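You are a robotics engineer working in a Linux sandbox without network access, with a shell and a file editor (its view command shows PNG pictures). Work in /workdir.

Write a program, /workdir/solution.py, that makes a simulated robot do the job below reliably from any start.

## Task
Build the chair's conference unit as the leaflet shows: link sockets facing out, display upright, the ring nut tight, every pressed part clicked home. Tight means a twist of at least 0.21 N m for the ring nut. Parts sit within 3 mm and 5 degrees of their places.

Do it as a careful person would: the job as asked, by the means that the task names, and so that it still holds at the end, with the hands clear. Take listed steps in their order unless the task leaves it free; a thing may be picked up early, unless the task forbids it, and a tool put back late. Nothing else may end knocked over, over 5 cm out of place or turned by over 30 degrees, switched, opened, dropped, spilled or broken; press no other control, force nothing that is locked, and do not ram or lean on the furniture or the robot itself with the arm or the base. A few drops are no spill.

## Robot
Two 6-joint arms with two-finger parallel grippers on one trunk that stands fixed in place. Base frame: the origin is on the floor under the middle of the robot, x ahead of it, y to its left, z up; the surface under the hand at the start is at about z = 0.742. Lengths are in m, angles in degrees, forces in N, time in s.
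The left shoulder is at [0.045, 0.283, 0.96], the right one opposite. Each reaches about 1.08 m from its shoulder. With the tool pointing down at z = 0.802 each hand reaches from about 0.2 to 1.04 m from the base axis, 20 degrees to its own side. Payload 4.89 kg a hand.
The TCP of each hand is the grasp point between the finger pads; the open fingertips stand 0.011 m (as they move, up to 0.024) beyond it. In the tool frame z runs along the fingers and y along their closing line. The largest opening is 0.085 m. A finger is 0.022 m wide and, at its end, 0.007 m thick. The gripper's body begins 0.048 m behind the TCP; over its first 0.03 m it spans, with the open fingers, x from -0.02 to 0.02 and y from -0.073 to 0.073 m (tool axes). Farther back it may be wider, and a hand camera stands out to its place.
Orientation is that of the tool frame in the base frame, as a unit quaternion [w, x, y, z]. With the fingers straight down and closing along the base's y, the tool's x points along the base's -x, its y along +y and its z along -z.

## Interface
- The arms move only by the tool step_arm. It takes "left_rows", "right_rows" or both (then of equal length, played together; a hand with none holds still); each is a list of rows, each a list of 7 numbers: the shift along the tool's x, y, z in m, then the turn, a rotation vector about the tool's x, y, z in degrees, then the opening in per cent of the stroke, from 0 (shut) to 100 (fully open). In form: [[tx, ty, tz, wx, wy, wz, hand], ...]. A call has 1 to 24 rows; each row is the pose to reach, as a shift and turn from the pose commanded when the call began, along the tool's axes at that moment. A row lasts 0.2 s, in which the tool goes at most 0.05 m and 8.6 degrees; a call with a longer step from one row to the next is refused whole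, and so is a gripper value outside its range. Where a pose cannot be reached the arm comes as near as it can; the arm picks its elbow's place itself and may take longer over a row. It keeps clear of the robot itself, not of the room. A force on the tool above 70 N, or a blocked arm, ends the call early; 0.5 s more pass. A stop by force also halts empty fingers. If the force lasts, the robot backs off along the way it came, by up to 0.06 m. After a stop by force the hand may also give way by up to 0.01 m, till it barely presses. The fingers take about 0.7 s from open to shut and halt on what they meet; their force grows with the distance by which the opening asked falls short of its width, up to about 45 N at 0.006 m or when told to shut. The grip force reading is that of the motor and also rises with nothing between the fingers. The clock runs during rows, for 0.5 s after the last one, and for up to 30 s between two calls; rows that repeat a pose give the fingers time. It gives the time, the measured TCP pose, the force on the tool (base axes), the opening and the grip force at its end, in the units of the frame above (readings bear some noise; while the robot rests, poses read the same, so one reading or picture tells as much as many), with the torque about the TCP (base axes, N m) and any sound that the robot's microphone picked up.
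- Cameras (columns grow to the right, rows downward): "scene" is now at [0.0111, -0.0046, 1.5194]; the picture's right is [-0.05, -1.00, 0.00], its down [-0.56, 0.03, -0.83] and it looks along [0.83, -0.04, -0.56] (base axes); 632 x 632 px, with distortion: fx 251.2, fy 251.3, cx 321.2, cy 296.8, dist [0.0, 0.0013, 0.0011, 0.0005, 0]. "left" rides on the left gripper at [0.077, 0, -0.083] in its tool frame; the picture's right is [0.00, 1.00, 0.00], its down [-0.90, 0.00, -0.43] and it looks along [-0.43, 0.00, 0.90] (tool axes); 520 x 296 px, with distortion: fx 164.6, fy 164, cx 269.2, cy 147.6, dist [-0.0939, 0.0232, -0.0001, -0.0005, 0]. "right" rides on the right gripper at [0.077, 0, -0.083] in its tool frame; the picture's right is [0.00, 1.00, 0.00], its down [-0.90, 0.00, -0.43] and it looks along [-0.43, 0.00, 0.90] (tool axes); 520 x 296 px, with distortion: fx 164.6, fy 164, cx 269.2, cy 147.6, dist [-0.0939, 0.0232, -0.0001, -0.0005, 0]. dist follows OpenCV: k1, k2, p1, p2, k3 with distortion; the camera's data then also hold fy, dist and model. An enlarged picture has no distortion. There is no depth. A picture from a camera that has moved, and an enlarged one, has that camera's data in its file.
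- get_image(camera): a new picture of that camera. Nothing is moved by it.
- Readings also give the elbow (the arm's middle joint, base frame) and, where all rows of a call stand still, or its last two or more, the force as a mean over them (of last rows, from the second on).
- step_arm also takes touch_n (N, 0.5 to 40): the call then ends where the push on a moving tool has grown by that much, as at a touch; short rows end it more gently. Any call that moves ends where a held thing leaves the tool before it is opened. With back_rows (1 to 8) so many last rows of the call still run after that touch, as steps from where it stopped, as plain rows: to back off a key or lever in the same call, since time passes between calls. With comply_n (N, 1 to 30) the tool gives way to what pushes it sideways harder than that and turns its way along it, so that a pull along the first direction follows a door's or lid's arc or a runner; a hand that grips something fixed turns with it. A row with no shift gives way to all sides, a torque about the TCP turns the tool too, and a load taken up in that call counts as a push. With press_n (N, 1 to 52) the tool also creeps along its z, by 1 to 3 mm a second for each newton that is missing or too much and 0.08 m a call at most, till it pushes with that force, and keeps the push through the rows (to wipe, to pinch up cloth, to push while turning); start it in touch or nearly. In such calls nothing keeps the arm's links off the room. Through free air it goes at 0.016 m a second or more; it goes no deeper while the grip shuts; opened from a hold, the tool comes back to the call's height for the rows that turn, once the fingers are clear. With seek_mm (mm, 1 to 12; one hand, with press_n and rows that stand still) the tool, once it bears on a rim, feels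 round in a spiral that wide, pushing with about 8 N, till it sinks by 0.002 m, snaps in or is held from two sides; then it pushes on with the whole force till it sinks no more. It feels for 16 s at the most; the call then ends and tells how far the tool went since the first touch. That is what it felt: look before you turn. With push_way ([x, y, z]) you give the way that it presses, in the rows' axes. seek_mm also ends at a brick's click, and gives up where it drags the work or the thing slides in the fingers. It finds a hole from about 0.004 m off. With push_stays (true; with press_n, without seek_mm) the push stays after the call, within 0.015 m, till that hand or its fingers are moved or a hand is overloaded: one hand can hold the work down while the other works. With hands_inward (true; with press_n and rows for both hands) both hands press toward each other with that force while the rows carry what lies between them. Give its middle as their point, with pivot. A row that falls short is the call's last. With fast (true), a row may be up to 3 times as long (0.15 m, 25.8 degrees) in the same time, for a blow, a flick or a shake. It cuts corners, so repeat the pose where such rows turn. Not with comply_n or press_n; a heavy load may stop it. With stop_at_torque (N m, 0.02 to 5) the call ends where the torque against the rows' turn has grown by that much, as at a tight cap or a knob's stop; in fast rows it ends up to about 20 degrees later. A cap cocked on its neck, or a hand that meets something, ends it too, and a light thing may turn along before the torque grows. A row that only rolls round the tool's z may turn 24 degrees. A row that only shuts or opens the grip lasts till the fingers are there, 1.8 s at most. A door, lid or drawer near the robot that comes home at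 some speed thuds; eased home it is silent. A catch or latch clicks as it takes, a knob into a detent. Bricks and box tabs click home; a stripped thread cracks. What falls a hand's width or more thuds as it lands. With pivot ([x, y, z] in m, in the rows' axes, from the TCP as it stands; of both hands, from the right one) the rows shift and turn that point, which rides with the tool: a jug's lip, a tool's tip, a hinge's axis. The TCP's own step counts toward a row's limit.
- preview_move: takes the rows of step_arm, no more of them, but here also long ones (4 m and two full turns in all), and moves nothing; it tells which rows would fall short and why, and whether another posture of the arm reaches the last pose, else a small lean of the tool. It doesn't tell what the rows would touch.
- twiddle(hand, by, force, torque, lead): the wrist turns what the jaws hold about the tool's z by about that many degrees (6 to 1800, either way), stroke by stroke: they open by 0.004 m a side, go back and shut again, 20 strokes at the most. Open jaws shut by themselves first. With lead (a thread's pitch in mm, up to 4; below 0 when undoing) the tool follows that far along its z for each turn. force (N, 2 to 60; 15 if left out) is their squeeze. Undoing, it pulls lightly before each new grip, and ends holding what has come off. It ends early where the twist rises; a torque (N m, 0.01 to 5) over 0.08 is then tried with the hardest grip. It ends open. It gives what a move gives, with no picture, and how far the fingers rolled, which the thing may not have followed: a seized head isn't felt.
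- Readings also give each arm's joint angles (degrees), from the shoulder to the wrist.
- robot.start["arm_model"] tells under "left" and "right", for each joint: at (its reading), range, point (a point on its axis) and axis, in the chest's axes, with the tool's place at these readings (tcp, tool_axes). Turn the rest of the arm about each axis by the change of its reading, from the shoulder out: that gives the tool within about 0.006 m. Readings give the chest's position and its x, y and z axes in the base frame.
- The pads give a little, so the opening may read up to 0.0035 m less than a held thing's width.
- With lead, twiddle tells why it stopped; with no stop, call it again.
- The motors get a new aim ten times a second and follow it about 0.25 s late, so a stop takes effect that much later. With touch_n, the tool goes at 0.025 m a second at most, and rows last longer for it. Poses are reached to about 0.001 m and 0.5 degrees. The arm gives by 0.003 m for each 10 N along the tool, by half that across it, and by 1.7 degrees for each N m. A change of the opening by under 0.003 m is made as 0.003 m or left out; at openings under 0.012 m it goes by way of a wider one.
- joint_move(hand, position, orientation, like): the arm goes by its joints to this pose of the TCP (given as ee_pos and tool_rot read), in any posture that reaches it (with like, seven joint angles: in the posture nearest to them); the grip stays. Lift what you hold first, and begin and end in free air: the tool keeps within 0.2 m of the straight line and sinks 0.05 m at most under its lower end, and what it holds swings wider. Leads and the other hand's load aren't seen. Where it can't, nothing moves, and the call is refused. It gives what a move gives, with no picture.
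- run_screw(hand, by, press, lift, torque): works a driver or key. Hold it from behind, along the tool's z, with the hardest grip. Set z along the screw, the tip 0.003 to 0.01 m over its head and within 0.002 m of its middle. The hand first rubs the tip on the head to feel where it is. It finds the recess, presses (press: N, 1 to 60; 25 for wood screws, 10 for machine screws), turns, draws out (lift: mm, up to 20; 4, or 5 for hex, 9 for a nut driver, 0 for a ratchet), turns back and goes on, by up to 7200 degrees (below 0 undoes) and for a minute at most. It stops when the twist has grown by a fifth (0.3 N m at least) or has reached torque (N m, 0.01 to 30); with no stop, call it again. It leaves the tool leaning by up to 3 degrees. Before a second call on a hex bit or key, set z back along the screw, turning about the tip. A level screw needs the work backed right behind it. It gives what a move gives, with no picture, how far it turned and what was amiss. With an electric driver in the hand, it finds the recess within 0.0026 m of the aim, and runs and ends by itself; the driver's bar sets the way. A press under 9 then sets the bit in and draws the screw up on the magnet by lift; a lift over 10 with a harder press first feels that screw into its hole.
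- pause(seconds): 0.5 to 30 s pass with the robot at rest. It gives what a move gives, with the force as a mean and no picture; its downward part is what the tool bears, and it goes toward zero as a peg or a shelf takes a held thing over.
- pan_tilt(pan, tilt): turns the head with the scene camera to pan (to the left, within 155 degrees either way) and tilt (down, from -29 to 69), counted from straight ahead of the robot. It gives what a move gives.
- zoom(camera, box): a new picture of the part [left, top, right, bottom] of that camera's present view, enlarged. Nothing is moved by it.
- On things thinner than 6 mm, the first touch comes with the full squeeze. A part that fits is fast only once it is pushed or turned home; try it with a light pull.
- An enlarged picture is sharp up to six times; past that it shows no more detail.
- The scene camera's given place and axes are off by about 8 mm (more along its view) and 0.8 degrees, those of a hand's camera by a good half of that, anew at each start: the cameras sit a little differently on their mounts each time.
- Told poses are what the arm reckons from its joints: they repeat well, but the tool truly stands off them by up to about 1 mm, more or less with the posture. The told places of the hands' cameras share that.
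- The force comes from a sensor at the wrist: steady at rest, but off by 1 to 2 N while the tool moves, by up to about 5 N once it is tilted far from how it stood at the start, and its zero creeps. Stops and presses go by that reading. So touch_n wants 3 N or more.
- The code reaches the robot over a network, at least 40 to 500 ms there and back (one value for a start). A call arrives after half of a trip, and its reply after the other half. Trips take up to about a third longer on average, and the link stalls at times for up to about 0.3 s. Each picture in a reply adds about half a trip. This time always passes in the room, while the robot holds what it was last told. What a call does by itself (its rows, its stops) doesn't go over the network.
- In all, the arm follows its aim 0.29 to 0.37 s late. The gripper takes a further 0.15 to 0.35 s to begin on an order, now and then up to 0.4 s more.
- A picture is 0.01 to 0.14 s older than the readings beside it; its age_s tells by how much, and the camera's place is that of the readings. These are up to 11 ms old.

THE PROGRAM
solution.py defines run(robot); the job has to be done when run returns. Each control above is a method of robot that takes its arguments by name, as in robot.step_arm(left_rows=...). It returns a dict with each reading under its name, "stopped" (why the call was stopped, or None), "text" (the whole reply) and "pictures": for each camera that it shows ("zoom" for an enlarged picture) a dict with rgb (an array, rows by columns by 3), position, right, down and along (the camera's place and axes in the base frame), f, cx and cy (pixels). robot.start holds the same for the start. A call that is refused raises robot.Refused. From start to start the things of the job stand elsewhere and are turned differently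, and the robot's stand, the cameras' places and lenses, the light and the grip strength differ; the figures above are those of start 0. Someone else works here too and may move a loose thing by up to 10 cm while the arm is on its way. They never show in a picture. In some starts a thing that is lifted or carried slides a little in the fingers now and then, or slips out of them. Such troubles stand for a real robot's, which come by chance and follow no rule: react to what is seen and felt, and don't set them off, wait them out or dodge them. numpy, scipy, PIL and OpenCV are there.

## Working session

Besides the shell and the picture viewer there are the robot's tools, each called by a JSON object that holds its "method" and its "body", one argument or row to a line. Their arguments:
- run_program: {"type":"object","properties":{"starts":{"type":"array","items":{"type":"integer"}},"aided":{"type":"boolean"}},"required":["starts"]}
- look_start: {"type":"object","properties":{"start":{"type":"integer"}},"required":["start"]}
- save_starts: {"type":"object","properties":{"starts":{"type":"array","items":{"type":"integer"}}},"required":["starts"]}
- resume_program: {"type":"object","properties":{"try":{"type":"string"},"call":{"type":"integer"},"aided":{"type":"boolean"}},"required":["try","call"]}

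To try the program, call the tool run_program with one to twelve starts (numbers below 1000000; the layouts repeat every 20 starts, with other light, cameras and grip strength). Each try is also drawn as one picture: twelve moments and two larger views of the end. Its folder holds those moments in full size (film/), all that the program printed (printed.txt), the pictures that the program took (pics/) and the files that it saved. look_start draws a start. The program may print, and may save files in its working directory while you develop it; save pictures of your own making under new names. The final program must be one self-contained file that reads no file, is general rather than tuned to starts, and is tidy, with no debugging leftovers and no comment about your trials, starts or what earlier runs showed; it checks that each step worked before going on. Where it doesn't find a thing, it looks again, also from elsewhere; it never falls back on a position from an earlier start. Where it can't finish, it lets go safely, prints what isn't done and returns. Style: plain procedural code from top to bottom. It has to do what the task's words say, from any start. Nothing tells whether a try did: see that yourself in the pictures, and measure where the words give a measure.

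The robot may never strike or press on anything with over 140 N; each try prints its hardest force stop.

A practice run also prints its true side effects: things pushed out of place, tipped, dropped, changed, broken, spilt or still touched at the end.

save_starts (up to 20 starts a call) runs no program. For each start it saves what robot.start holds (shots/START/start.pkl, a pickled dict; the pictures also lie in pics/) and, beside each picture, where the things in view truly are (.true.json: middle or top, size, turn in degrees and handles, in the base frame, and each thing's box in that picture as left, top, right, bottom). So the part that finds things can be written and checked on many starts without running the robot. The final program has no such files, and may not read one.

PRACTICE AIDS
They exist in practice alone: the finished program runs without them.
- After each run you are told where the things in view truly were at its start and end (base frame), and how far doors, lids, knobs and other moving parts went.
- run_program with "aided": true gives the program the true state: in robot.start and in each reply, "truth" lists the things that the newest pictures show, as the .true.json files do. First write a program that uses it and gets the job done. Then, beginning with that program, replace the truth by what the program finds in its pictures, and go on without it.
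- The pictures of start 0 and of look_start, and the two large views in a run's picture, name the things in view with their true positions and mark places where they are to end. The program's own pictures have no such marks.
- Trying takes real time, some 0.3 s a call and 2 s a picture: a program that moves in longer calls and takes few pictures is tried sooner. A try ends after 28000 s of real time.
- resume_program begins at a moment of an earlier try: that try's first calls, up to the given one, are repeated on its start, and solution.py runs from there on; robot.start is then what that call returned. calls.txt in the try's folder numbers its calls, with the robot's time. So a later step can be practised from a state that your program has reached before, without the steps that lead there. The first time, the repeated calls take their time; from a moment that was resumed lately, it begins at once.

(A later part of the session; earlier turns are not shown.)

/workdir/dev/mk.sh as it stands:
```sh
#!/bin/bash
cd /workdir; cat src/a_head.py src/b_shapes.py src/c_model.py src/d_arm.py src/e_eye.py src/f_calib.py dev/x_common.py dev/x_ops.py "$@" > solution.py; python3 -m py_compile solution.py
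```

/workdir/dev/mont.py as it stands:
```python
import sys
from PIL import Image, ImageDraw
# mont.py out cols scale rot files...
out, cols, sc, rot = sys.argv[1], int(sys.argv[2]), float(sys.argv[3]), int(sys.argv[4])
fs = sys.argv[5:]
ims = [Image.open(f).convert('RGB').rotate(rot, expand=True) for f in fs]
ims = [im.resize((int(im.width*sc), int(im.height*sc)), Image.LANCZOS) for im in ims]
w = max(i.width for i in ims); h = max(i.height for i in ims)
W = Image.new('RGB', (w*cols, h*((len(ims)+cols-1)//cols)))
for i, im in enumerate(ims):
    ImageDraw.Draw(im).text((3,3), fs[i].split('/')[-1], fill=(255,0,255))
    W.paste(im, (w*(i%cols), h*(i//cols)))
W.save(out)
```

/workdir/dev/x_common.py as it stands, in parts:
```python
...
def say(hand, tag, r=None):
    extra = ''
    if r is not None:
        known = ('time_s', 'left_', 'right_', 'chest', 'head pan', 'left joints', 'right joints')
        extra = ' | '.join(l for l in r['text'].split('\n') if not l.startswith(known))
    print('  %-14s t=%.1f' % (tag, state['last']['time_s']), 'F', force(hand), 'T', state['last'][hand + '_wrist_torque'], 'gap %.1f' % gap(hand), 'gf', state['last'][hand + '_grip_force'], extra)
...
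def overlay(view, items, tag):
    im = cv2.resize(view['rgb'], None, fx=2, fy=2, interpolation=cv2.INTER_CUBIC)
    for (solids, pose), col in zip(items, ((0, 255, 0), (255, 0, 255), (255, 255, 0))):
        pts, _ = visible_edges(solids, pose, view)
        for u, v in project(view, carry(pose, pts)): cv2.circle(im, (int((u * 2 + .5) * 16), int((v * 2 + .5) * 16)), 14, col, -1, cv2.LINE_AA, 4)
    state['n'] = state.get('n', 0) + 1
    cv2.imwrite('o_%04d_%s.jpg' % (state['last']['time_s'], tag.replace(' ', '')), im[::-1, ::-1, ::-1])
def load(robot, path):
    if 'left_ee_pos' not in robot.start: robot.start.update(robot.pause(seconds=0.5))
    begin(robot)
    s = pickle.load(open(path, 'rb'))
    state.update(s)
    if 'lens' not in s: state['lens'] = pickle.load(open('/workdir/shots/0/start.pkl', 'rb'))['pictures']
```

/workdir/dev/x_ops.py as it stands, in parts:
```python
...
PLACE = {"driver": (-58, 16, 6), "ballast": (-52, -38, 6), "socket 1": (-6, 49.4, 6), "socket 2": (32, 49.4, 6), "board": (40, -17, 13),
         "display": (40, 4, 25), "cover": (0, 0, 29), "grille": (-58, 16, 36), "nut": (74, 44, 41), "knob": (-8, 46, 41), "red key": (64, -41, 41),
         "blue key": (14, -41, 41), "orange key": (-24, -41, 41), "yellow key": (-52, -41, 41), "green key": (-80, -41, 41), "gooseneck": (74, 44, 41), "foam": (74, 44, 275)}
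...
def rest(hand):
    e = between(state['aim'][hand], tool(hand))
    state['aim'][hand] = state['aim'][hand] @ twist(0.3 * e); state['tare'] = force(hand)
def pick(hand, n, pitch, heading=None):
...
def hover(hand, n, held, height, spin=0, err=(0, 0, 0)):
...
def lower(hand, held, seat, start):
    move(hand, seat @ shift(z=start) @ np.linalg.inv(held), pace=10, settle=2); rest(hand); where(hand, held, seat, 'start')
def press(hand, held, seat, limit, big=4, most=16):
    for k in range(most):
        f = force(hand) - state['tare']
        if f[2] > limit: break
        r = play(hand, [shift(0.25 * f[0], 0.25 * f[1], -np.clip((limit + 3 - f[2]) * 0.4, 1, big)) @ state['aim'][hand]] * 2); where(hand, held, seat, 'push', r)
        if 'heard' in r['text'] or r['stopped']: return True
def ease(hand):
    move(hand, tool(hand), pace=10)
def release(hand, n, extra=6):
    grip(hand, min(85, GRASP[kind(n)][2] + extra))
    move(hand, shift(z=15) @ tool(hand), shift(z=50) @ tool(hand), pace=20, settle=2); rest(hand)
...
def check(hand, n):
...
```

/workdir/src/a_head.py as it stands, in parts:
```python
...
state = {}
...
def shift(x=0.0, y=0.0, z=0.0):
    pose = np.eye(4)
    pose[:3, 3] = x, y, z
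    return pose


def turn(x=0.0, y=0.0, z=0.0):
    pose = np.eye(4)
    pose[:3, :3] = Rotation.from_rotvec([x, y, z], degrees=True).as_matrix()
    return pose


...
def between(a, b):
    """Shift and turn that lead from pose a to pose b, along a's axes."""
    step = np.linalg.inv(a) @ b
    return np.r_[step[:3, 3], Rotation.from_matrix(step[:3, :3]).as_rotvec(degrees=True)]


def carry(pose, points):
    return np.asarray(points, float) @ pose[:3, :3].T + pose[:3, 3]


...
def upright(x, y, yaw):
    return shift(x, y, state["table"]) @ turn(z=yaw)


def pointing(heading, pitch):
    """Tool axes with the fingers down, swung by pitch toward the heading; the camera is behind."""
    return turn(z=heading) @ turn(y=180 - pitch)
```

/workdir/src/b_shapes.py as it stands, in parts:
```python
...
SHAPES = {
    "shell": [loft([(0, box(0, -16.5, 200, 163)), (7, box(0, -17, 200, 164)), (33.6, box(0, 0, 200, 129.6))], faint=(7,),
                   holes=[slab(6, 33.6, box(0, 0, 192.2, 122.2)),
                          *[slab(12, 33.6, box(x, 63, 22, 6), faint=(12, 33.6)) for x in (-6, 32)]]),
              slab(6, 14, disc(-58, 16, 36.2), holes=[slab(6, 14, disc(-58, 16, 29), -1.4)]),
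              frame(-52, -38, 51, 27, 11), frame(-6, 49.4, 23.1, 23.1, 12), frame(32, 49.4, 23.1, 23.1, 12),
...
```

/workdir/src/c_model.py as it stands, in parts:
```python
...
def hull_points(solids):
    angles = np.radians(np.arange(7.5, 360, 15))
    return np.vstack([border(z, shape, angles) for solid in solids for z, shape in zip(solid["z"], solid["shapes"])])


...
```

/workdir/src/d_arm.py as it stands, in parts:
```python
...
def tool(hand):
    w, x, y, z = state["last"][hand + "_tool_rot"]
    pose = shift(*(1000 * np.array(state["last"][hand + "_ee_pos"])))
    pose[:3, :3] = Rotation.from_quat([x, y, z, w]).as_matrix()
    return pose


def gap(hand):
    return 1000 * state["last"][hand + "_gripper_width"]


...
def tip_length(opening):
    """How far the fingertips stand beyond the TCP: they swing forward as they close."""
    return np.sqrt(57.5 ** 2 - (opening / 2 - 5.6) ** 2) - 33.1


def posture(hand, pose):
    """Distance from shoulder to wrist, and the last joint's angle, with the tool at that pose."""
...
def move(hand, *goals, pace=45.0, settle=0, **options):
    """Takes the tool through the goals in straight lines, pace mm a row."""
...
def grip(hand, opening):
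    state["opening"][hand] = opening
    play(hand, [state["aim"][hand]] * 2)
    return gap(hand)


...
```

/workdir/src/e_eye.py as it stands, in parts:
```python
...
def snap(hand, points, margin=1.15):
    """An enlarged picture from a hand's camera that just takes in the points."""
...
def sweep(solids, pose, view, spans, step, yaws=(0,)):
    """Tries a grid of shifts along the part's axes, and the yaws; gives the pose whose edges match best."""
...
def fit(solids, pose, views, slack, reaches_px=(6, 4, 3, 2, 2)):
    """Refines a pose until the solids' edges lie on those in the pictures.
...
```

View /workdir/pics/m.png

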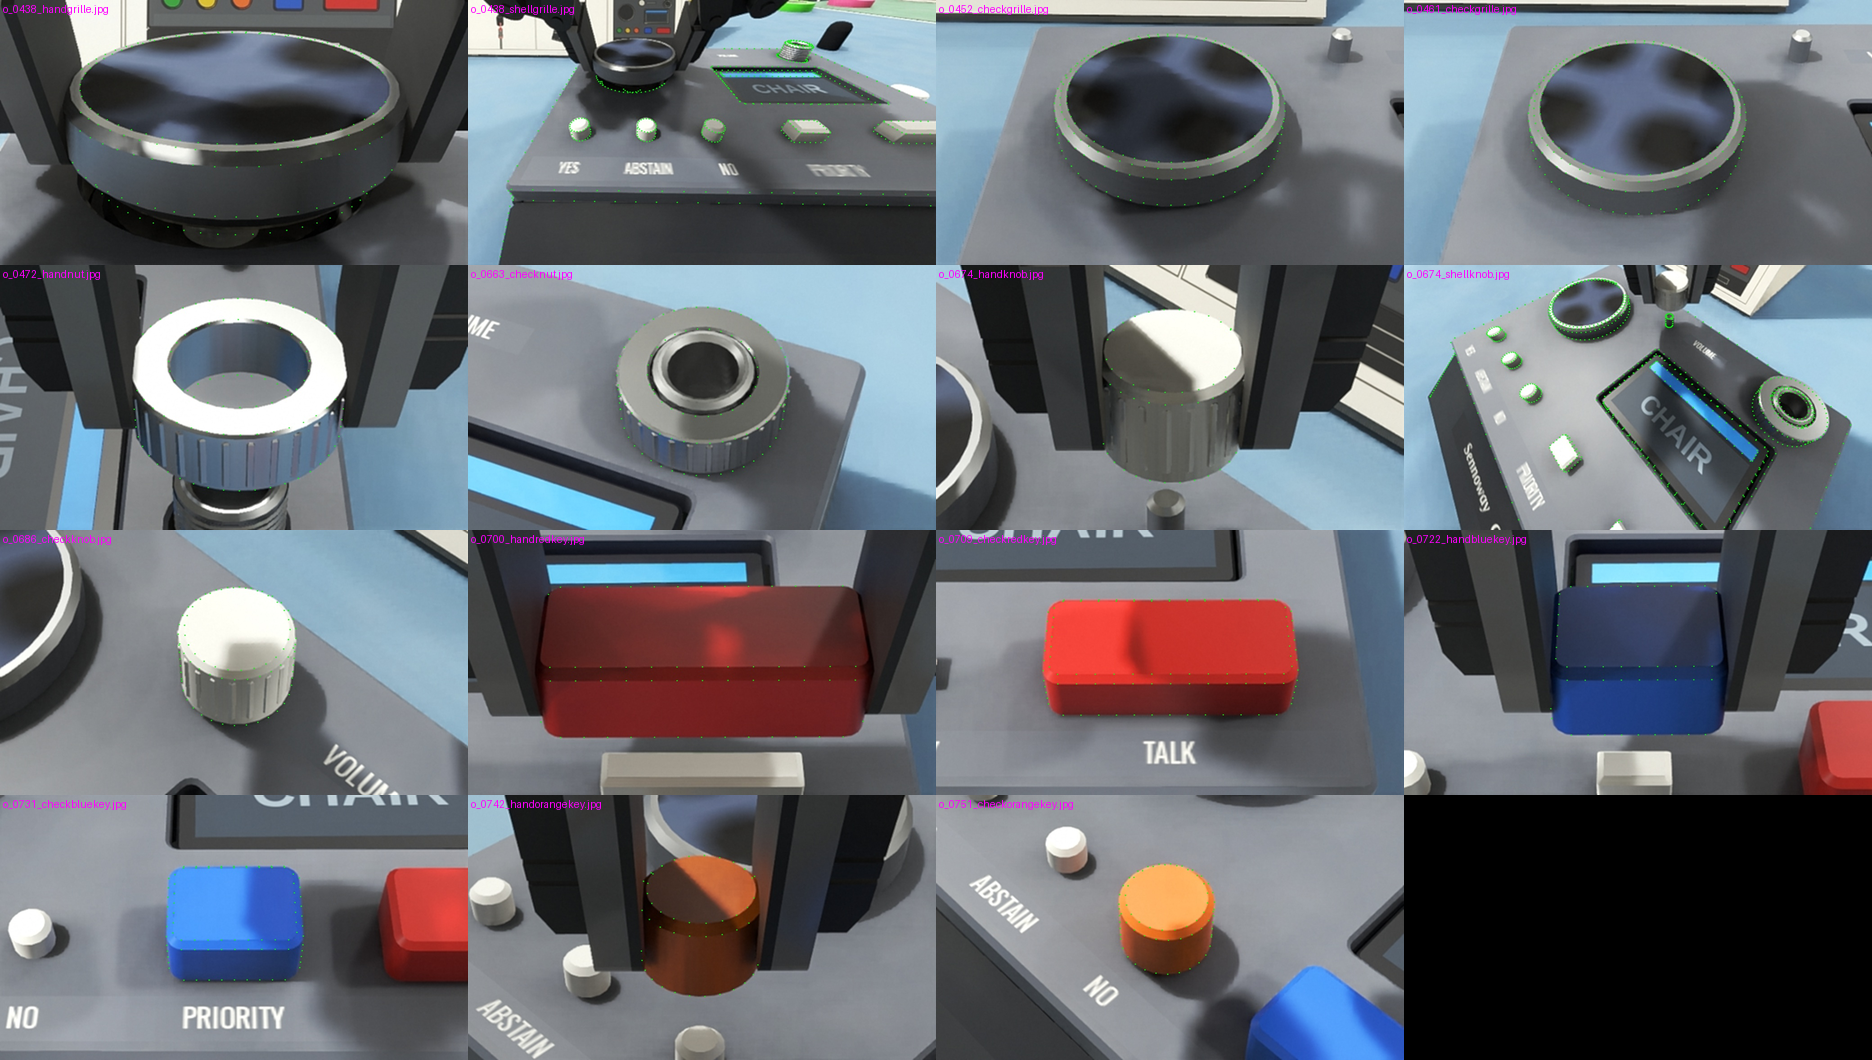

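```bash
cd /workdir; sed -i 's/(-58, 16, 36)/(-58, 16, 37)/; s/"nut": (74, 44, 41)/"nut": (74, 44, 42)/; s/(-8, 46, 41)/(-8, 46, 42.5)/; s/-41, 41)/-41, 42.5)/g' dev/x_ops.py
cat > dev/x4.py <<'E'
def run(robot):
    load(robot, '/workdir/runs/009_start0/state_751.pkl')
    hand, n = 'right', 'gooseneck'; S = SHAPES[n]
    p = shift(667, 30, 751) @ turn(z=96) @ turn(y=90.4) @ shift(z=-131) @ turn(z=-90)
    print(p)
    g = shift(0, 5, 27) @ pointing(90, 40) @ shift(z=-tip_length(20))
    state['opening'][hand] = 36
    top = shift(z=120) @ p @ shift(z=60) @ g
    print(posture(hand, p @ g), posture(hand, top))
    move(hand, shift(z=40) @ tool(hand), top, settle=2); rest(hand)
    view = snap(hand, carry(p, hull_points(S)), 1.2)
    q = sweep(S, p, view, (6, 0, 6), 0.6, (0,))
    q, share = fit(S, q, [view], [2, 0.3, 2, 0, 2, 0]); print('seen', between(p, q), share); overlay(view, [(S, q)], 'pick1'); p = q
    top = shift(z=60) @ p @ shift(z=30) @ g
    move(hand, top, settle=2); rest(hand)
    view = snap(hand, carry(p, hull_points(S[:2])), 1.5)
    q, share = fit(S, p, [view], [2, 0.3, 2, 0, 0.3, 0]); print('seen', between(p, q), share); overlay(view, [(S, q)], 'pick2'); p = q
    move(hand, shift(z=30) @ p @ g, shift(z=5) @ p @ g, p @ g, settle=2); say(hand, 'down')
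    grip(hand, 0); say(hand, 'shut'); held = np.linalg.inv(tool(hand)) @ p
    r = move(hand, shift(z=20) @ tool(hand), shift(z=100) @ tool(hand), pace=20); say(hand, 'lifted', r)
    held, seat = hover(hand, n, held, 28, 45)
    lower(hand, held, seat, 15)
    click = press(hand, held, seat, 40, 3, 22); ease(hand)
    grip(hand, 40); move(hand, tool(hand) @ shift(z=-70), settle=2)
    check(hand, n)
    move(hand, shift(-40, -150, 0) @ tool(hand))
    n = 'foam'; state['where'][n] = upright(911, -284, 0)
    held = pick(hand, n, 25)
    move(hand, shift(z=270) @ tool(hand))
    held, seat = hover(hand, n, held, 50, 45)
    p = state['where']['shell'] @ shift(*PLACE['gooseneck'])
    view = snap(hand, carry(p, hull_points(S[3:])), 1.5)
    q = sweep(S[3:], p, view, (6, 6, 0), 0.5)
    q, share = fit(S[3:], q, [view], [3, 3, 0.5, 0, 0, 0]); print('head', between(p, q), share); overlay(view, [(S, q)], 'head')
    seat = shift(*(q - p)[:3, 3]) @ seat
    lower(hand, held, seat, 31)
    click = press(hand, held, seat, 25, 3, 22); ease(hand)
    release(hand, n, 14); check(hand, n)
E
dev/mk.sh dev/x4.py
```

```text
(no output)
```

{"method": "resume_program", "body": {
  "try": "009_start0",
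  "call": 503,
  "aided": true
}}

```text
start 0: the program ran to its end; ended at 849 s after 73 calls; force stops 0; side effects: none; picture: runs/010_start0/film.png
truly, at the start (base frame, m): unit shell middle [0.84, 0.028, 0.768], turned -115.0 degrees; steel ballast middle [0.975, -0.168, 0.753], turned -73.0 degrees; main board middle [0.691, 0.267, 0.751], turned -108.0 degrees; link socket block middle [0.887, -0.222, 0.752], turned -95.0 degrees; link socket block middle [0.85, -0.329, 0.752], turned -107.0 degrees; loudspeaker driver middle [1.014, -0.321, 0.757], turned -77.0 degrees; top cover middle [0.93, 0.293, 0.753], turned -97.0 degrees; display module middle [0.807, 0.339, 0.749], turned -60.0 degrees; ring nut middle [0.908, -0.165, 0.747], turned -98.0 degrees; speaker grille middle [0.813, -0.223, 0.749], turned -92.0 degrees; green vote key middle [0.666, -0.138, 0.748], turned -123.0 degrees; yellow vote key middle [0.707, -0.211, 0.748], turned -105.0 degrees; orange vote key middle [0.853, -0.159, 0.748], turned -126.0 degrees; blue priority key middle [0.759, -0.286, 0.748], turned -59.0 degrees; red talk key middle [0.677, -0.347, 0.748], turned -142.0 degrees; volume knob middle [0.81, -0.16, 0.75], turned -130.0 degrees
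truly, at the end (base frame, m): unit shell middle [0.844, 0.029, 0.768], turned -115.0 degrees; loudspeaker driver middle [0.898, 0.067, 0.763], turned -113.0 degrees; top cover middle [0.859, 0.022, 0.782], turned -116.0 degrees; display module middle [0.845, -0.016, 0.774], turned -115.0 degrees; ring nut middle [0.909, -0.166, 0.747], turned -103.0 degrees; speaker grille middle [0.898, 0.067, 0.787], turned -127.0 degrees; green vote key middle [0.666, -0.138, 0.748], turned -123.0 degrees; yellow vote key middle [0.707, -0.211, 0.748], turned -105.0 degrees; orange vote key middle [0.832, 0.061, 0.79], turned -125.0 degrees; blue priority key middle [0.816, 0.027, 0.79], turned -115.0 degrees; red talk key middle [0.794, -0.019, 0.79], turned -116.0 degrees; volume knob middle [0.904, 0.009, 0.792], turned -130.0 degrees; short gooseneck middle [0.667, 0.028, 0.751], turned 96.0 degrees; foam windshield middle [0.96, -0.118, 0.755], turned -125.0 degrees; leaflet middle [1.152, 0.093, 0.875], turned -117.0 degrees
 gap 36.8 gf 0.0 
  at [-0.41  0.03 -0.13 -0.08 -0.15  0.05]
  shut           t=809.8 F [0.  1.1 1.9] T [-0.14, 0.16, -0.03] gap 16.5 gf 44.6 
  lifted         t=811.6 F [-0.2  1.5  0.3] T [-0.22, 0.08, -0.07] gap 16.5 gf 44.9 
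HOVER foam span 745 -5
  in hand [ 0.26 -0.7   0.27  0.04 -0.04 -0.  ] 0.57
  shell [ 0.38  0.19 -0.75 -0.01  0.01 -0.02] 0.80
head [ 6.38  5.07 -0.05  0.    0.    0.  ] 0.49504950495049505
  start  [ 0.03 -0.14 31.37] give [-0.07  0.08  0.27] F [0. 0. 0.] gap 15.9 
  push   [ 0.2   0.01 27.87] give [ 0.13 -0.02 -0.23] F [-0.1  0.3  0.6] gap 15.9 
  push   [ 0.14 -0.17 24.87] give [-0.04 -0.1  -0.23] F [-0.2  0.2  0.4] gap 15.9 
  push   [ 0.24 -0.21 21.67] give [ 0.01 -0.25 -0.43] F [ 0.3 -0.1  0.6] gap 15.9 
  push   [ 0.41 -0.05 18.97] give [ 0.13 -0.32 -0.13] F [0.  0.4 0.1] gap 15.9 
  push   [ 0.1  -0.04 15.57] give [ 0.03 -0.12 -0.53] F [ 0.1 -0.3  0.1] gap 15.9 
  push   [ 0.26 -0.2  13.17] give [-0.09 -0.25  0.07] F [ 0.3 -0.2  0.4] gap 15.9 
  push   [ 0.11 -0.36  9.87] give [-0.37 -0.1  -0.23] F [ 0.3 -0.3  0.6] gap 15.9 
  push   [ 0.37 -0.24  6.87] give [-0.24 -0.22 -0.23] F [-0.2 -0.8  0.4] gap 15.9 
  push   [ 0.28 -0.2   3.77] give [-0.19  0.08 -0.33] F [-0.2 -0.3  0.3] gap 15.9 
  push   [ 0.32 -0.42  0.97] give [-0.34  0.05 -0.13] F [-1.  -0.2  0.9] gap 15.9 
  push   [ 0.39 -0.23 -1.63] give [0.11 0.1  0.27] F [-0.2 -0.3  0.3] gap 15.9 
  push   [ 0.3  -0.2  -4.63] give [0.16 0.28 0.27] F [-0.1 -0.5 -0.3] gap 15.9 
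  push   [ 0.44 -0.14 -7.33] give [0.28 0.3  0.57] F [-0.1 -0.8  0.2] gap 15.9 
  push   [  1.23  -0.63 -10.53] give [ 0.11 -0.4   0.37] F [ 0.1 -0.4  0. ] gap 15.9 
  push   [  1.29  -0.76 -13.53] give [-0.02 -0.4   0.37] F [ 0.3 -0.3  0.1] gap 15.9 
  push   [  1.3   -0.76 -16.43] give [-0.09 -0.32  0.47] F [ 0.5 -0.2  0.9] gap 15.9 
  push   [  1.34  -0.66 -19.33] give [-0.12 -0.27  0.57] F [ 0.1 -0.7  0.1] gap 15.9 
  push   [  1.38  -0.57 -22.43] give [-0.04 -0.1   0.47] F [ 0.3 -0.3  0.2] gap 15.9 
  push   [  1.49  -0.28 -25.63] give [ 0.18 -0.02  0.27] F [ 0.5  0.1 -0.1] gap 15.9 
  push   [  1.59  -0.31 -28.73] give [ 0.06 -0.15  0.17] F [-0.1 -0.1  0. ] gap 15.9 
  push   [  1.6   -0.31 -31.53] give [ 0.08 -0.12  0.37] F [-0.8 -0.1  0.5] gap 15.9 
  push   [  1.42  -0.25 -34.53] give [0.28 0.1  0.37] F [-0.6 -0.7  0.3] gap 15.9 
  CHECK shell [-0.3  -0.   -0.06 -0.01  0.02 -0.  ] 0.80 part [ 1.05 -0.51 -7.62  0.11 -0.11  0.  ] 0.45
  TRUE foam [  10.2   106.56 -275.      0.      0.    -10.  ]
```

```bash
cd /workdir; head -24 runs/010_start0/printed.txt | cut -c1-200; grep -n "PICK foam" -A3 runs/010_start0/printed.txt; python3 dev/mont.py pics/m.png 3 0.6 0 runs/010_start0/o_*.jpg
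```

```text
[[   0.99    0.     -0.1   680.69]
 [   0.1    -0.01    0.99 -100.28]
 [  -0.     -1.     -0.01  751.91]
 [   0.      0.      0.      1.  ]]
(np.float64(712.8987969713232), np.float64(-51.10450257143458)) (np.float64(764.0810234558314), np.float64(-46.82317783011212))
seen [-0.03  0.01 -0.42 -0.    0.01 -0.  ] 0.8347107438016529
seen [-0.35 -0.02  0.42  0.    0.   -0.  ] 0.7307692307692307
  down           t=766.6 F [-0.4 -1.9  9.9] T [0.13, 0.18, -0.19] gap 36.5 gf 0.0 
  shut           t=768.7 F [-1.7  1.4 10.3] T [0.19, 0.19, -0.11] gap 20.3 gf 45.5 
  lifted         t=770.3 F [0.5 0.2 1.7] T [0.18, 0.1, -0.09] gap 0.0 gf 36.9 stopped in row 5 (right hand): the held thing left the tool; the commanded pose is now the measured one
HOVER gooseneck span 625 -4
  in hand [ 0.31  0.08  0.07 -0.25  0.02  0.  ] 0.39
  shell [-0.08 -0.13 -0.14 -0.01  0.05  0.16] 0.82
  start  [ 0.23  0.47 15.02] give [ 0.32 -0.12 -0.01] F [0. 0. 0.] gap 0.0 
  push   [ 0.43  0.4  11.82] give [ 0.32 -0.32 -0.21] F [-0.6  0.4 -0.1] gap 0.0 
  push   [0.37 0.21 9.12] give [ 0.27 -0.42  0.09] F [-0.5  0.5 -0.3] gap 0.0 
  push   [-0.96 -0.26  5.91] give [-0.5   0.55 -0.11] F [ 0.6 -0.2  0. ] gap 0.0 
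  push   [-0.62  0.68  2.81] give [ 0.35  0.6  -0.21] F [0.4 0.8 0.2] gap 0.0 
  push   [-0.36  0.81 -0.29] give [ 0.45  0.2  -0.31] F [-0.3  0.4 -0.1] gap 0.0 
  push   [-0.48  0.75 -2.29] give [0.42 0.2  0.69] F [0.4 0.7 0. ] gap 0.0 
  push   [-0.8   0.44 -5.79] give [-0.08  0.23  0.19] F [-0.2  0.4  0.1] gap 0.0 
  push   [-0.6   0.37 -8.09] give [-0.03 -0.07  0.89] F [0.1 0.8 2.1] gap 0.0 
  push   [-0.57  0.57 -8.12] give [-0.05 -0.27  3.79] F [0.  0.3 7.1] gap 0.0 
  push   [-0.55  0.66 -8.2 ] give [-0.05 -0.35  6.69] F [-0.7  0.4 10.2] gap 0.0 
35:PICK foam right 25 span 651 -9
36-  seen [-0.01  1.1  -0.03  0.   -0.   -0.  ] 0.97
37-  down           t=808.1 F [-0.4  1.3  1. ] T [-0.2, 0.07, -0.06] gap 36.8 gf 0.0 
38-  at [-0.41  0.03 -0.13 -0.08 -0.15  0.05]
```

View /workdir/pics/m.png

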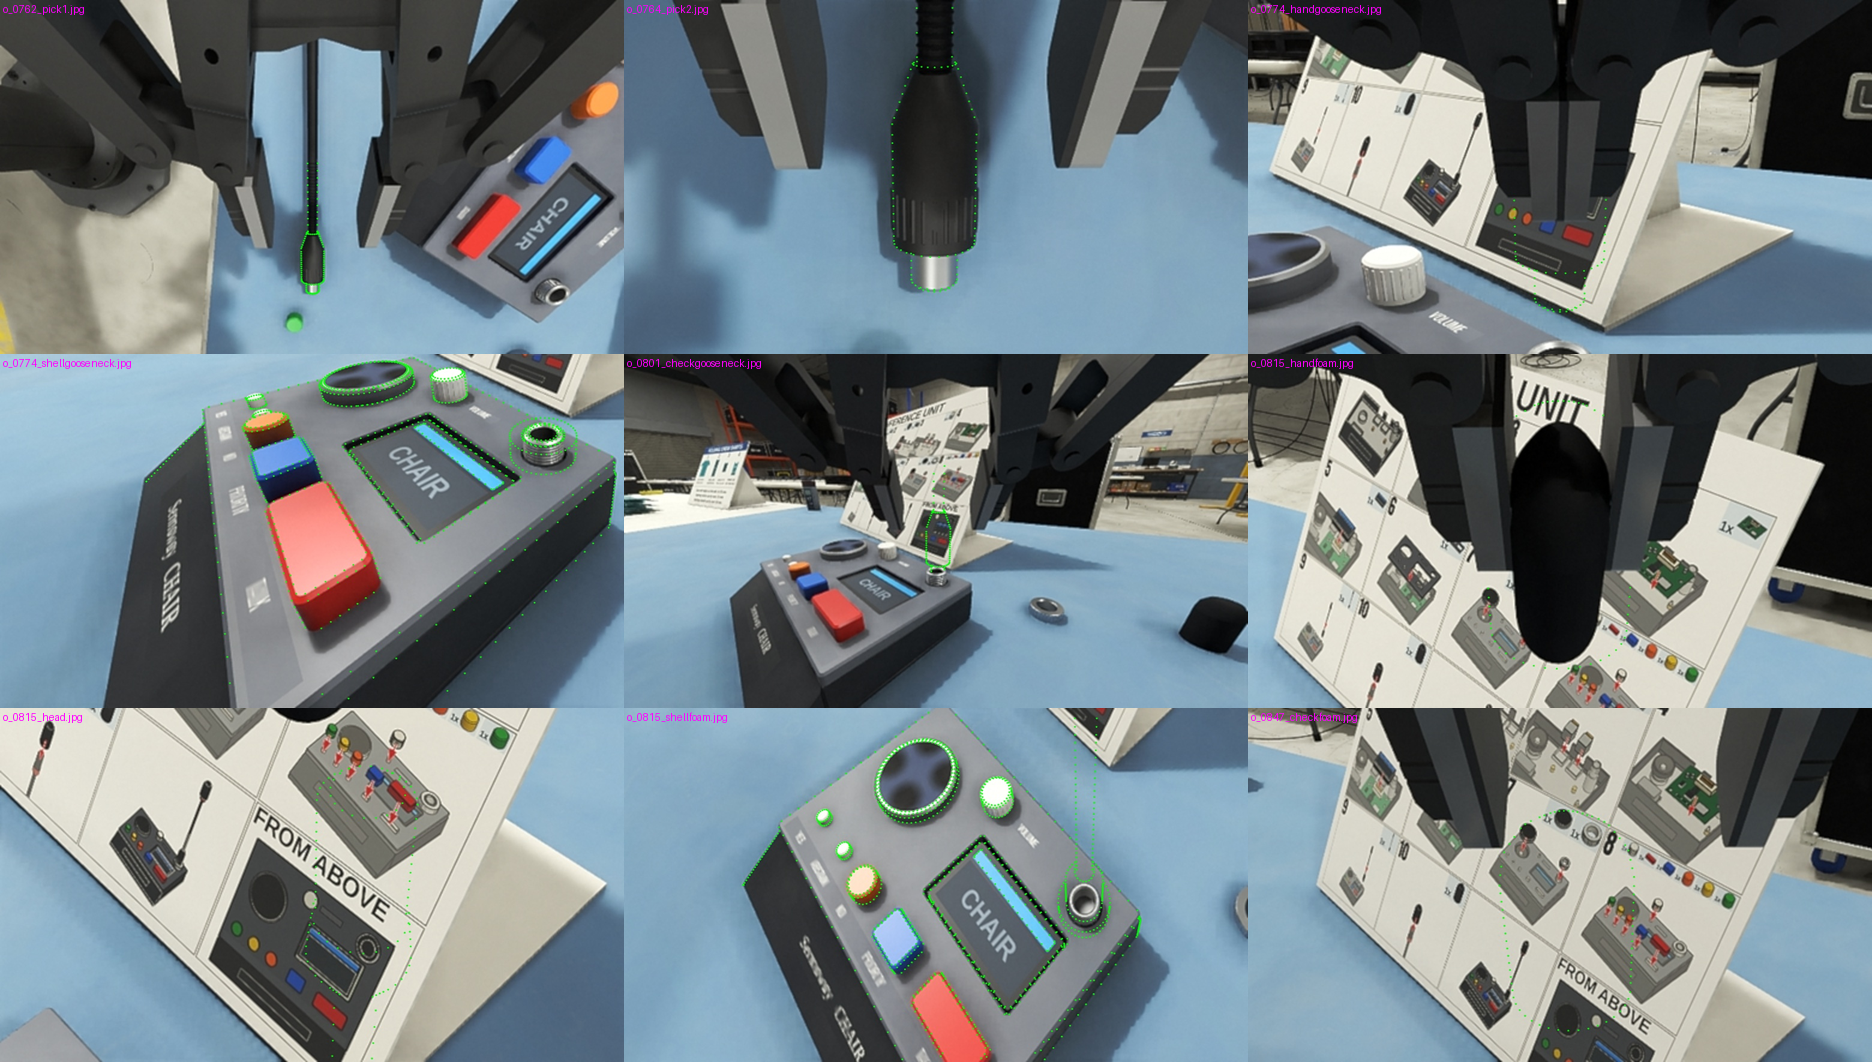

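```bash
cd /workdir; python3 - <<'E'
s=open('dev/x4.py').read()
a=s.index("    print(p)"); b=s.index("    held, seat = hover(hand, n, held, 28")
s=s[:a]+'''    state['built'].remove('nut')
    g = shift(0, 1.5, 25) @ pointing(90, 40) @ shift(z=-tip_length(20))
    move(hand, shift(z=40) @ tool(hand))
    for k in range(3):
        state['opening'][hand] = 36
        move(hand, shift(z=120) @ p @ shift(z=60) @ g, settle=2); rest(hand)
        view = snap(hand, carry(p, hull_points(S)), 1.2)
        q = sweep(S, p, view, (9, 0, 9), 0.6, (0,))
        q, share = fit(S, q, [view], [2, 0.3, 2, 0, 2, 0]); print('seen', between(p, q), share); p = q
        move(hand, shift(z=30) @ p @ g, shift(z=5) @ p @ g, p @ g, settle=2); say(hand, 'down')
        grip(hand, 0); say(hand, 'shut'); held = np.linalg.inv(tool(hand)) @ p
        for dz in (15, 85):
            r = move(hand, shift(z=dz) @ state['aim'][hand], pace=20, settle=2); say(hand, 'lifted', r)
            view = snap(hand, carry(tool(hand) @ held, hull_points(S[:2])), 2)
            q, share = fit(S, view['tool'] @ held, [view], [1.5, 1.5, 1.5, 3, 0.5, 0], (10, 6, 4, 3, 2, 2))
            print('  in hand', between(view['tool'] @ held, q), '%.2f' % share); overlay(view, [(S, q)], 'hand' + n)
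            if gap(hand) < 15: break
        else: break
    else: return
'''+s[b:]
s=s.replace("    move(hand, shift(-40, -150, 0)","    if not click: return\n    move(hand, shift(-40, -150, 0)")
open('dev/x4.py','w').write(s)
s=open('dev/x_ops.py').read()
s=s.replace("    grip(hand, 0); say(hand, 'shut')","    grip(hand, 22 if n == 'foam' else 0); say(hand, 'shut')")
open('dev/x_ops.py','w').write(s)
E
dev/mk.sh dev/x4.py
```

```text
(no output)
```

{"method": "resume_program", "body": {
  "try": "009_start0",
  "call": 503,
  "aided": true
}}

```text
start 0: the program ran to its end; ended at 830 s after 57 calls; force stops 0; side effects: none; picture: runs/011_start0/film.png
truly, at the start (base frame, m): unit shell middle [0.84, 0.028, 0.768], turned -115.0 degrees; steel ballast middle [0.975, -0.168, 0.753], turned -73.0 degrees; main board middle [0.691, 0.267, 0.751], turned -108.0 degrees; link socket block middle [0.887, -0.222, 0.752], turned -95.0 degrees; link socket block middle [0.85, -0.329, 0.752], turned -107.0 degrees; loudspeaker driver middle [1.014, -0.321, 0.757], turned -77.0 degrees; top cover middle [0.93, 0.293, 0.753], turned -97.0 degrees; display module middle [0.807, 0.339, 0.749], turned -60.0 degrees; ring nut middle [0.908, -0.165, 0.747], turned -98.0 degrees; speaker grille middle [0.813, -0.223, 0.749], turned -92.0 degrees; green vote key middle [0.666, -0.138, 0.748], turned -123.0 degrees; yellow vote key middle [0.707, -0.211, 0.748], turned -105.0 degrees; orange vote key middle [0.853, -0.159, 0.748], turned -126.0 degrees; blue priority key middle [0.759, -0.286, 0.748], turned -59.0 degrees; red talk key middle [0.677, -0.347, 0.748], turned -142.0 degrees; volume knob middle [0.81, -0.16, 0.75], turned -130.0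 degrees
truly, at the end (base frame, m): unit shell middle [0.844, 0.029, 0.768], turned -115.0 degrees; top cover middle [0.859, 0.021, 0.782], turned -116.0 degrees; display module middle [0.845, -0.016, 0.774], turned -115.0 degrees; ring nut middle [0.909, -0.166, 0.747], turned -103.0 degrees; speaker grille middle [0.898, 0.067, 0.787], turned -127.0 degrees; green vote key middle [0.666, -0.138, 0.748], turned -123.0 degrees; yellow vote key middle [0.707, -0.211, 0.748], turned -105.0 degrees; orange vote key middle [0.832, 0.061, 0.79], turned -125.0 degrees; blue priority key middle [0.816, 0.026, 0.79], turned -115.0 degrees; red talk key middle [0.794, -0.019, 0.79], turned -116.0 degrees; volume knob middle [0.904, 0.009, 0.792], turned -130.0 degrees; short gooseneck middle [0.866, -0.064, 0.914], turned -161.0 degrees; foam windshield middle [0.866, -0.064, 1.037], turned -108.0 degrees; leaflet middle [1.152, 0.093, 0.875], turned -117.0 degrees
.6 0.1] gap 20.3 
  push   [0.55 0.18 2.78] give [-0.13 -0.45 -0.29] F [0.3 0.1 0.1] gap 20.3 
  push   [0.58 0.36 2.35] give [-0.21 -0.48  2.21] F [0.3 0.4 4.2] gap 20.3 
  push   [0.38 0.54 2.31] give [-0.38 -0.28  5.11] F [-1.  -0.9  9.2] gap 20.3 
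  push   [0.37 0.51 2.24] give [-0.23 -0.15  8.01] F [-2.1 -0.3 13.6] gap 20.3 
  push   [0.35 0.58 2.24] give [ 0.09 -0.08 10.91] F [-2.4 -0.5 18.4] gap 20.3 
  push   [0.39 0.83 2.03] give [ 0.69  0.05 13.61] F [-1.2 -0.3 22.3] gap 20.3 
  push   [0.27 0.84 1.9 ] give [ 0.79  0.12 16.41] F [-1.5 -0.6 25.1] gap 20.3 
  push   [0.24 0.75 1.1 ] give [ 1.07  0.27 18.61] F [-1.6 -1.2 28.9] gap 20.3 heard: snap
  CHECK shell [-0.03  0.04 -0.19  0.    0.02  0.01] 0.84 part [-0.    0.54 -0.24  0.09 -0.11  0.  ] 0.95
  TRUE gooseneck [  0.57  -0.55   0.     0.     0.   -46.  ]
PICK foam right 25 span 651 -9
  seen [-0.18  1.   -0.    0.   -0.   -0.  ] 0.97
  down           t=801.5 F [ 0.1 -0.3  0.9] T [0.01, 0.15, 0.06] gap 37.1 gf 0.1 
  at [-0.87 -0.14  0.55  0.13  0.09  0.  ]
  shut           t=803.2 F [0.  0.1 0.8] T [-0.02, 0.11, 0.05] gap 22.0 gf 4.1 
  lifted         t=804.9 F [-0.5  1.   0.6] T [-0.16, 0.05, -0.04] gap 23.5 gf 11.2 
HOVER foam span 746 -5
  in hand [ 0.06  1.29 -0.76 -0.    0.02  0.  ] 0.59
  shell [-0.14  0.26 -0.45  0.04 -0.03 -0.03] 0.88
head [-0.83  0.19 -0.05  0.   -0.    0.  ] 0.6862745098039216
  start  [ 0.57 -0.07 31.05] give [ 0.09 -0.26  0.04] F [0. 0. 0.] gap 25.5 
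  push   [ 0.39  0.   27.45] give [ 0.09 -0.06 -0.56] F [-0.7  0.   0.2] gap 25.5 
  push   [ 0.27  0.26 25.35] give [0.47 0.14 0.34] F [-0.7 -0.8 -0.1] gap 25.5 
  push   [ 0.24  0.44 22.56] give [0.74 0.34 0.54] F [0.1 0.2 1.3] gap 25.5 
  push   [-0.01  0.42 20.27] give [0.52 0.59 1.24] F [ 1.9 -0.5  1.8] gap 25.5 
  push   [ 0.42  0.36 16.57] give [0.14 0.21 0.54] F [0.9 1.3 1.6] gap 25.5 
  push   [ 0.15  0.4  13.15] give [0.02 0.19 0.14] F [-0.2 -0.3  0.5] gap 25.5 
  push   [ 0.38  0.55 10.05] give [0.27 0.16 0.04] F [-0.8 -0.4  0.6] gap 25.5 
  push   [0.26 0.49 6.95] give [ 0.37  0.36 -0.06] F [-0.2 -0.7 -0.4] gap 25.5 
  push   [0.32 0.52 4.66] give [0.42 0.34 0.64] F [-0.8  1.7  0.9] gap 25.5 
  push   [0.19 0.36 2.57] give [0.32 0.11 1.54] F [1.4 1.3 1.1] gap 25.5 
  push   [-0.08  0.68 -0.04] give [0.27 0.09 1.94] F [-0.2 -0.2  3.3] gap 25.5 heard: snap
  CHECK shell [ 0.31  0.04 -0.01  0.02 -0.03 -0.03] 0.88 part [-0.7   0.23  0.44  0.08 -0.    0.  ] 0.99
  TRUE foam [ 0.99 -1.46 -1.    0.    0.    7.  ]
```

```bash
cd /workdir; head -20 runs/011_start0/printed.txt | cut -c1-200;  python3 dev/mont.py pics/m.png 3 0.55 0 runs/011_start0/o_*.jpg
```

```text
seen [-0.08  0.01 -0.49 -0.    0.05 -0.  ] 0.8666666666666667
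  down           t=766.0 F [ 0.4 -0.3  2.3] T [0.29, 0.1, -0.07] gap 36.5 gf 0.1 
  shut           t=767.7 F [-0.5 -0.8  3.3] T [0.24, 0.1, -0.06] gap 20.3 gf 44.8 
  lifted         t=769.1 F [0.9 0.3 0.4] T [0.06, 0.13, -0.12] gap 20.3 gf 44.8 
  in hand [ 0.13  0.18  0.79 -0.45 -0.02 -0.  ] 0.84
  lifted         t=771.4 F [0.6 0.  1.1] T [0.16, 0.09, -0.08] gap 20.3 gf 45.4 
  in hand [ 0.16  0.25  0.79 -0.41 -0.05 -0.  ] 0.92
HOVER gooseneck span 624 -4
  in hand [0.09 0.09 1.02 0.03 0.   0.  ] 0.87
  shell [ 0.25 -0.03 -0.19  0.    0.04  0.15] 0.84
  start  [ 0.73 -0.43 15.38] give [-0.03 -0.43  0.31] F [0. 0. 0.] gap 20.3 
  push   [ 0.9  -0.27 12.29] give [ 0.17 -0.53  0.21] F [ 0.1 -0.1  0.2] gap 20.3 
  push   [ 0.44 -0.12  8.79] give [ 0.14 -0.1  -0.29] F [ 1.3  1.2 -0.4] gap 20.3 
  push   [0.48 0.31 6.08] give [ 0.22 -0.2   0.01] F [1.  0.6 0.1] gap 20.3 
  push   [0.55 0.18 2.78] give [-0.13 -0.45 -0.29] F [0.3 0.1 0.1] gap 20.3 
  push   [0.58 0.36 2.35] give [-0.21 -0.48  2.21] F [0.3 0.4 4.2] gap 20.3 
  push   [0.38 0.54 2.31] give [-0.38 -0.28  5.11] F [-1.  -0.9  9.2] gap 20.3 
  push   [0.37 0.51 2.24] give [-0.23 -0.15  8.01] F [-2.1 -0.3 13.6] gap 20.3 
  push   [0.35 0.58 2.24] give [ 0.09 -0.08 10.91] F [-2.4 -0.5 18.4] gap 20.3 
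  push   [0.39 0.83 2.03] give [ 0.69  0.05 13.61] F [-1.2 -0.3 22.3] gap 20.3 
```

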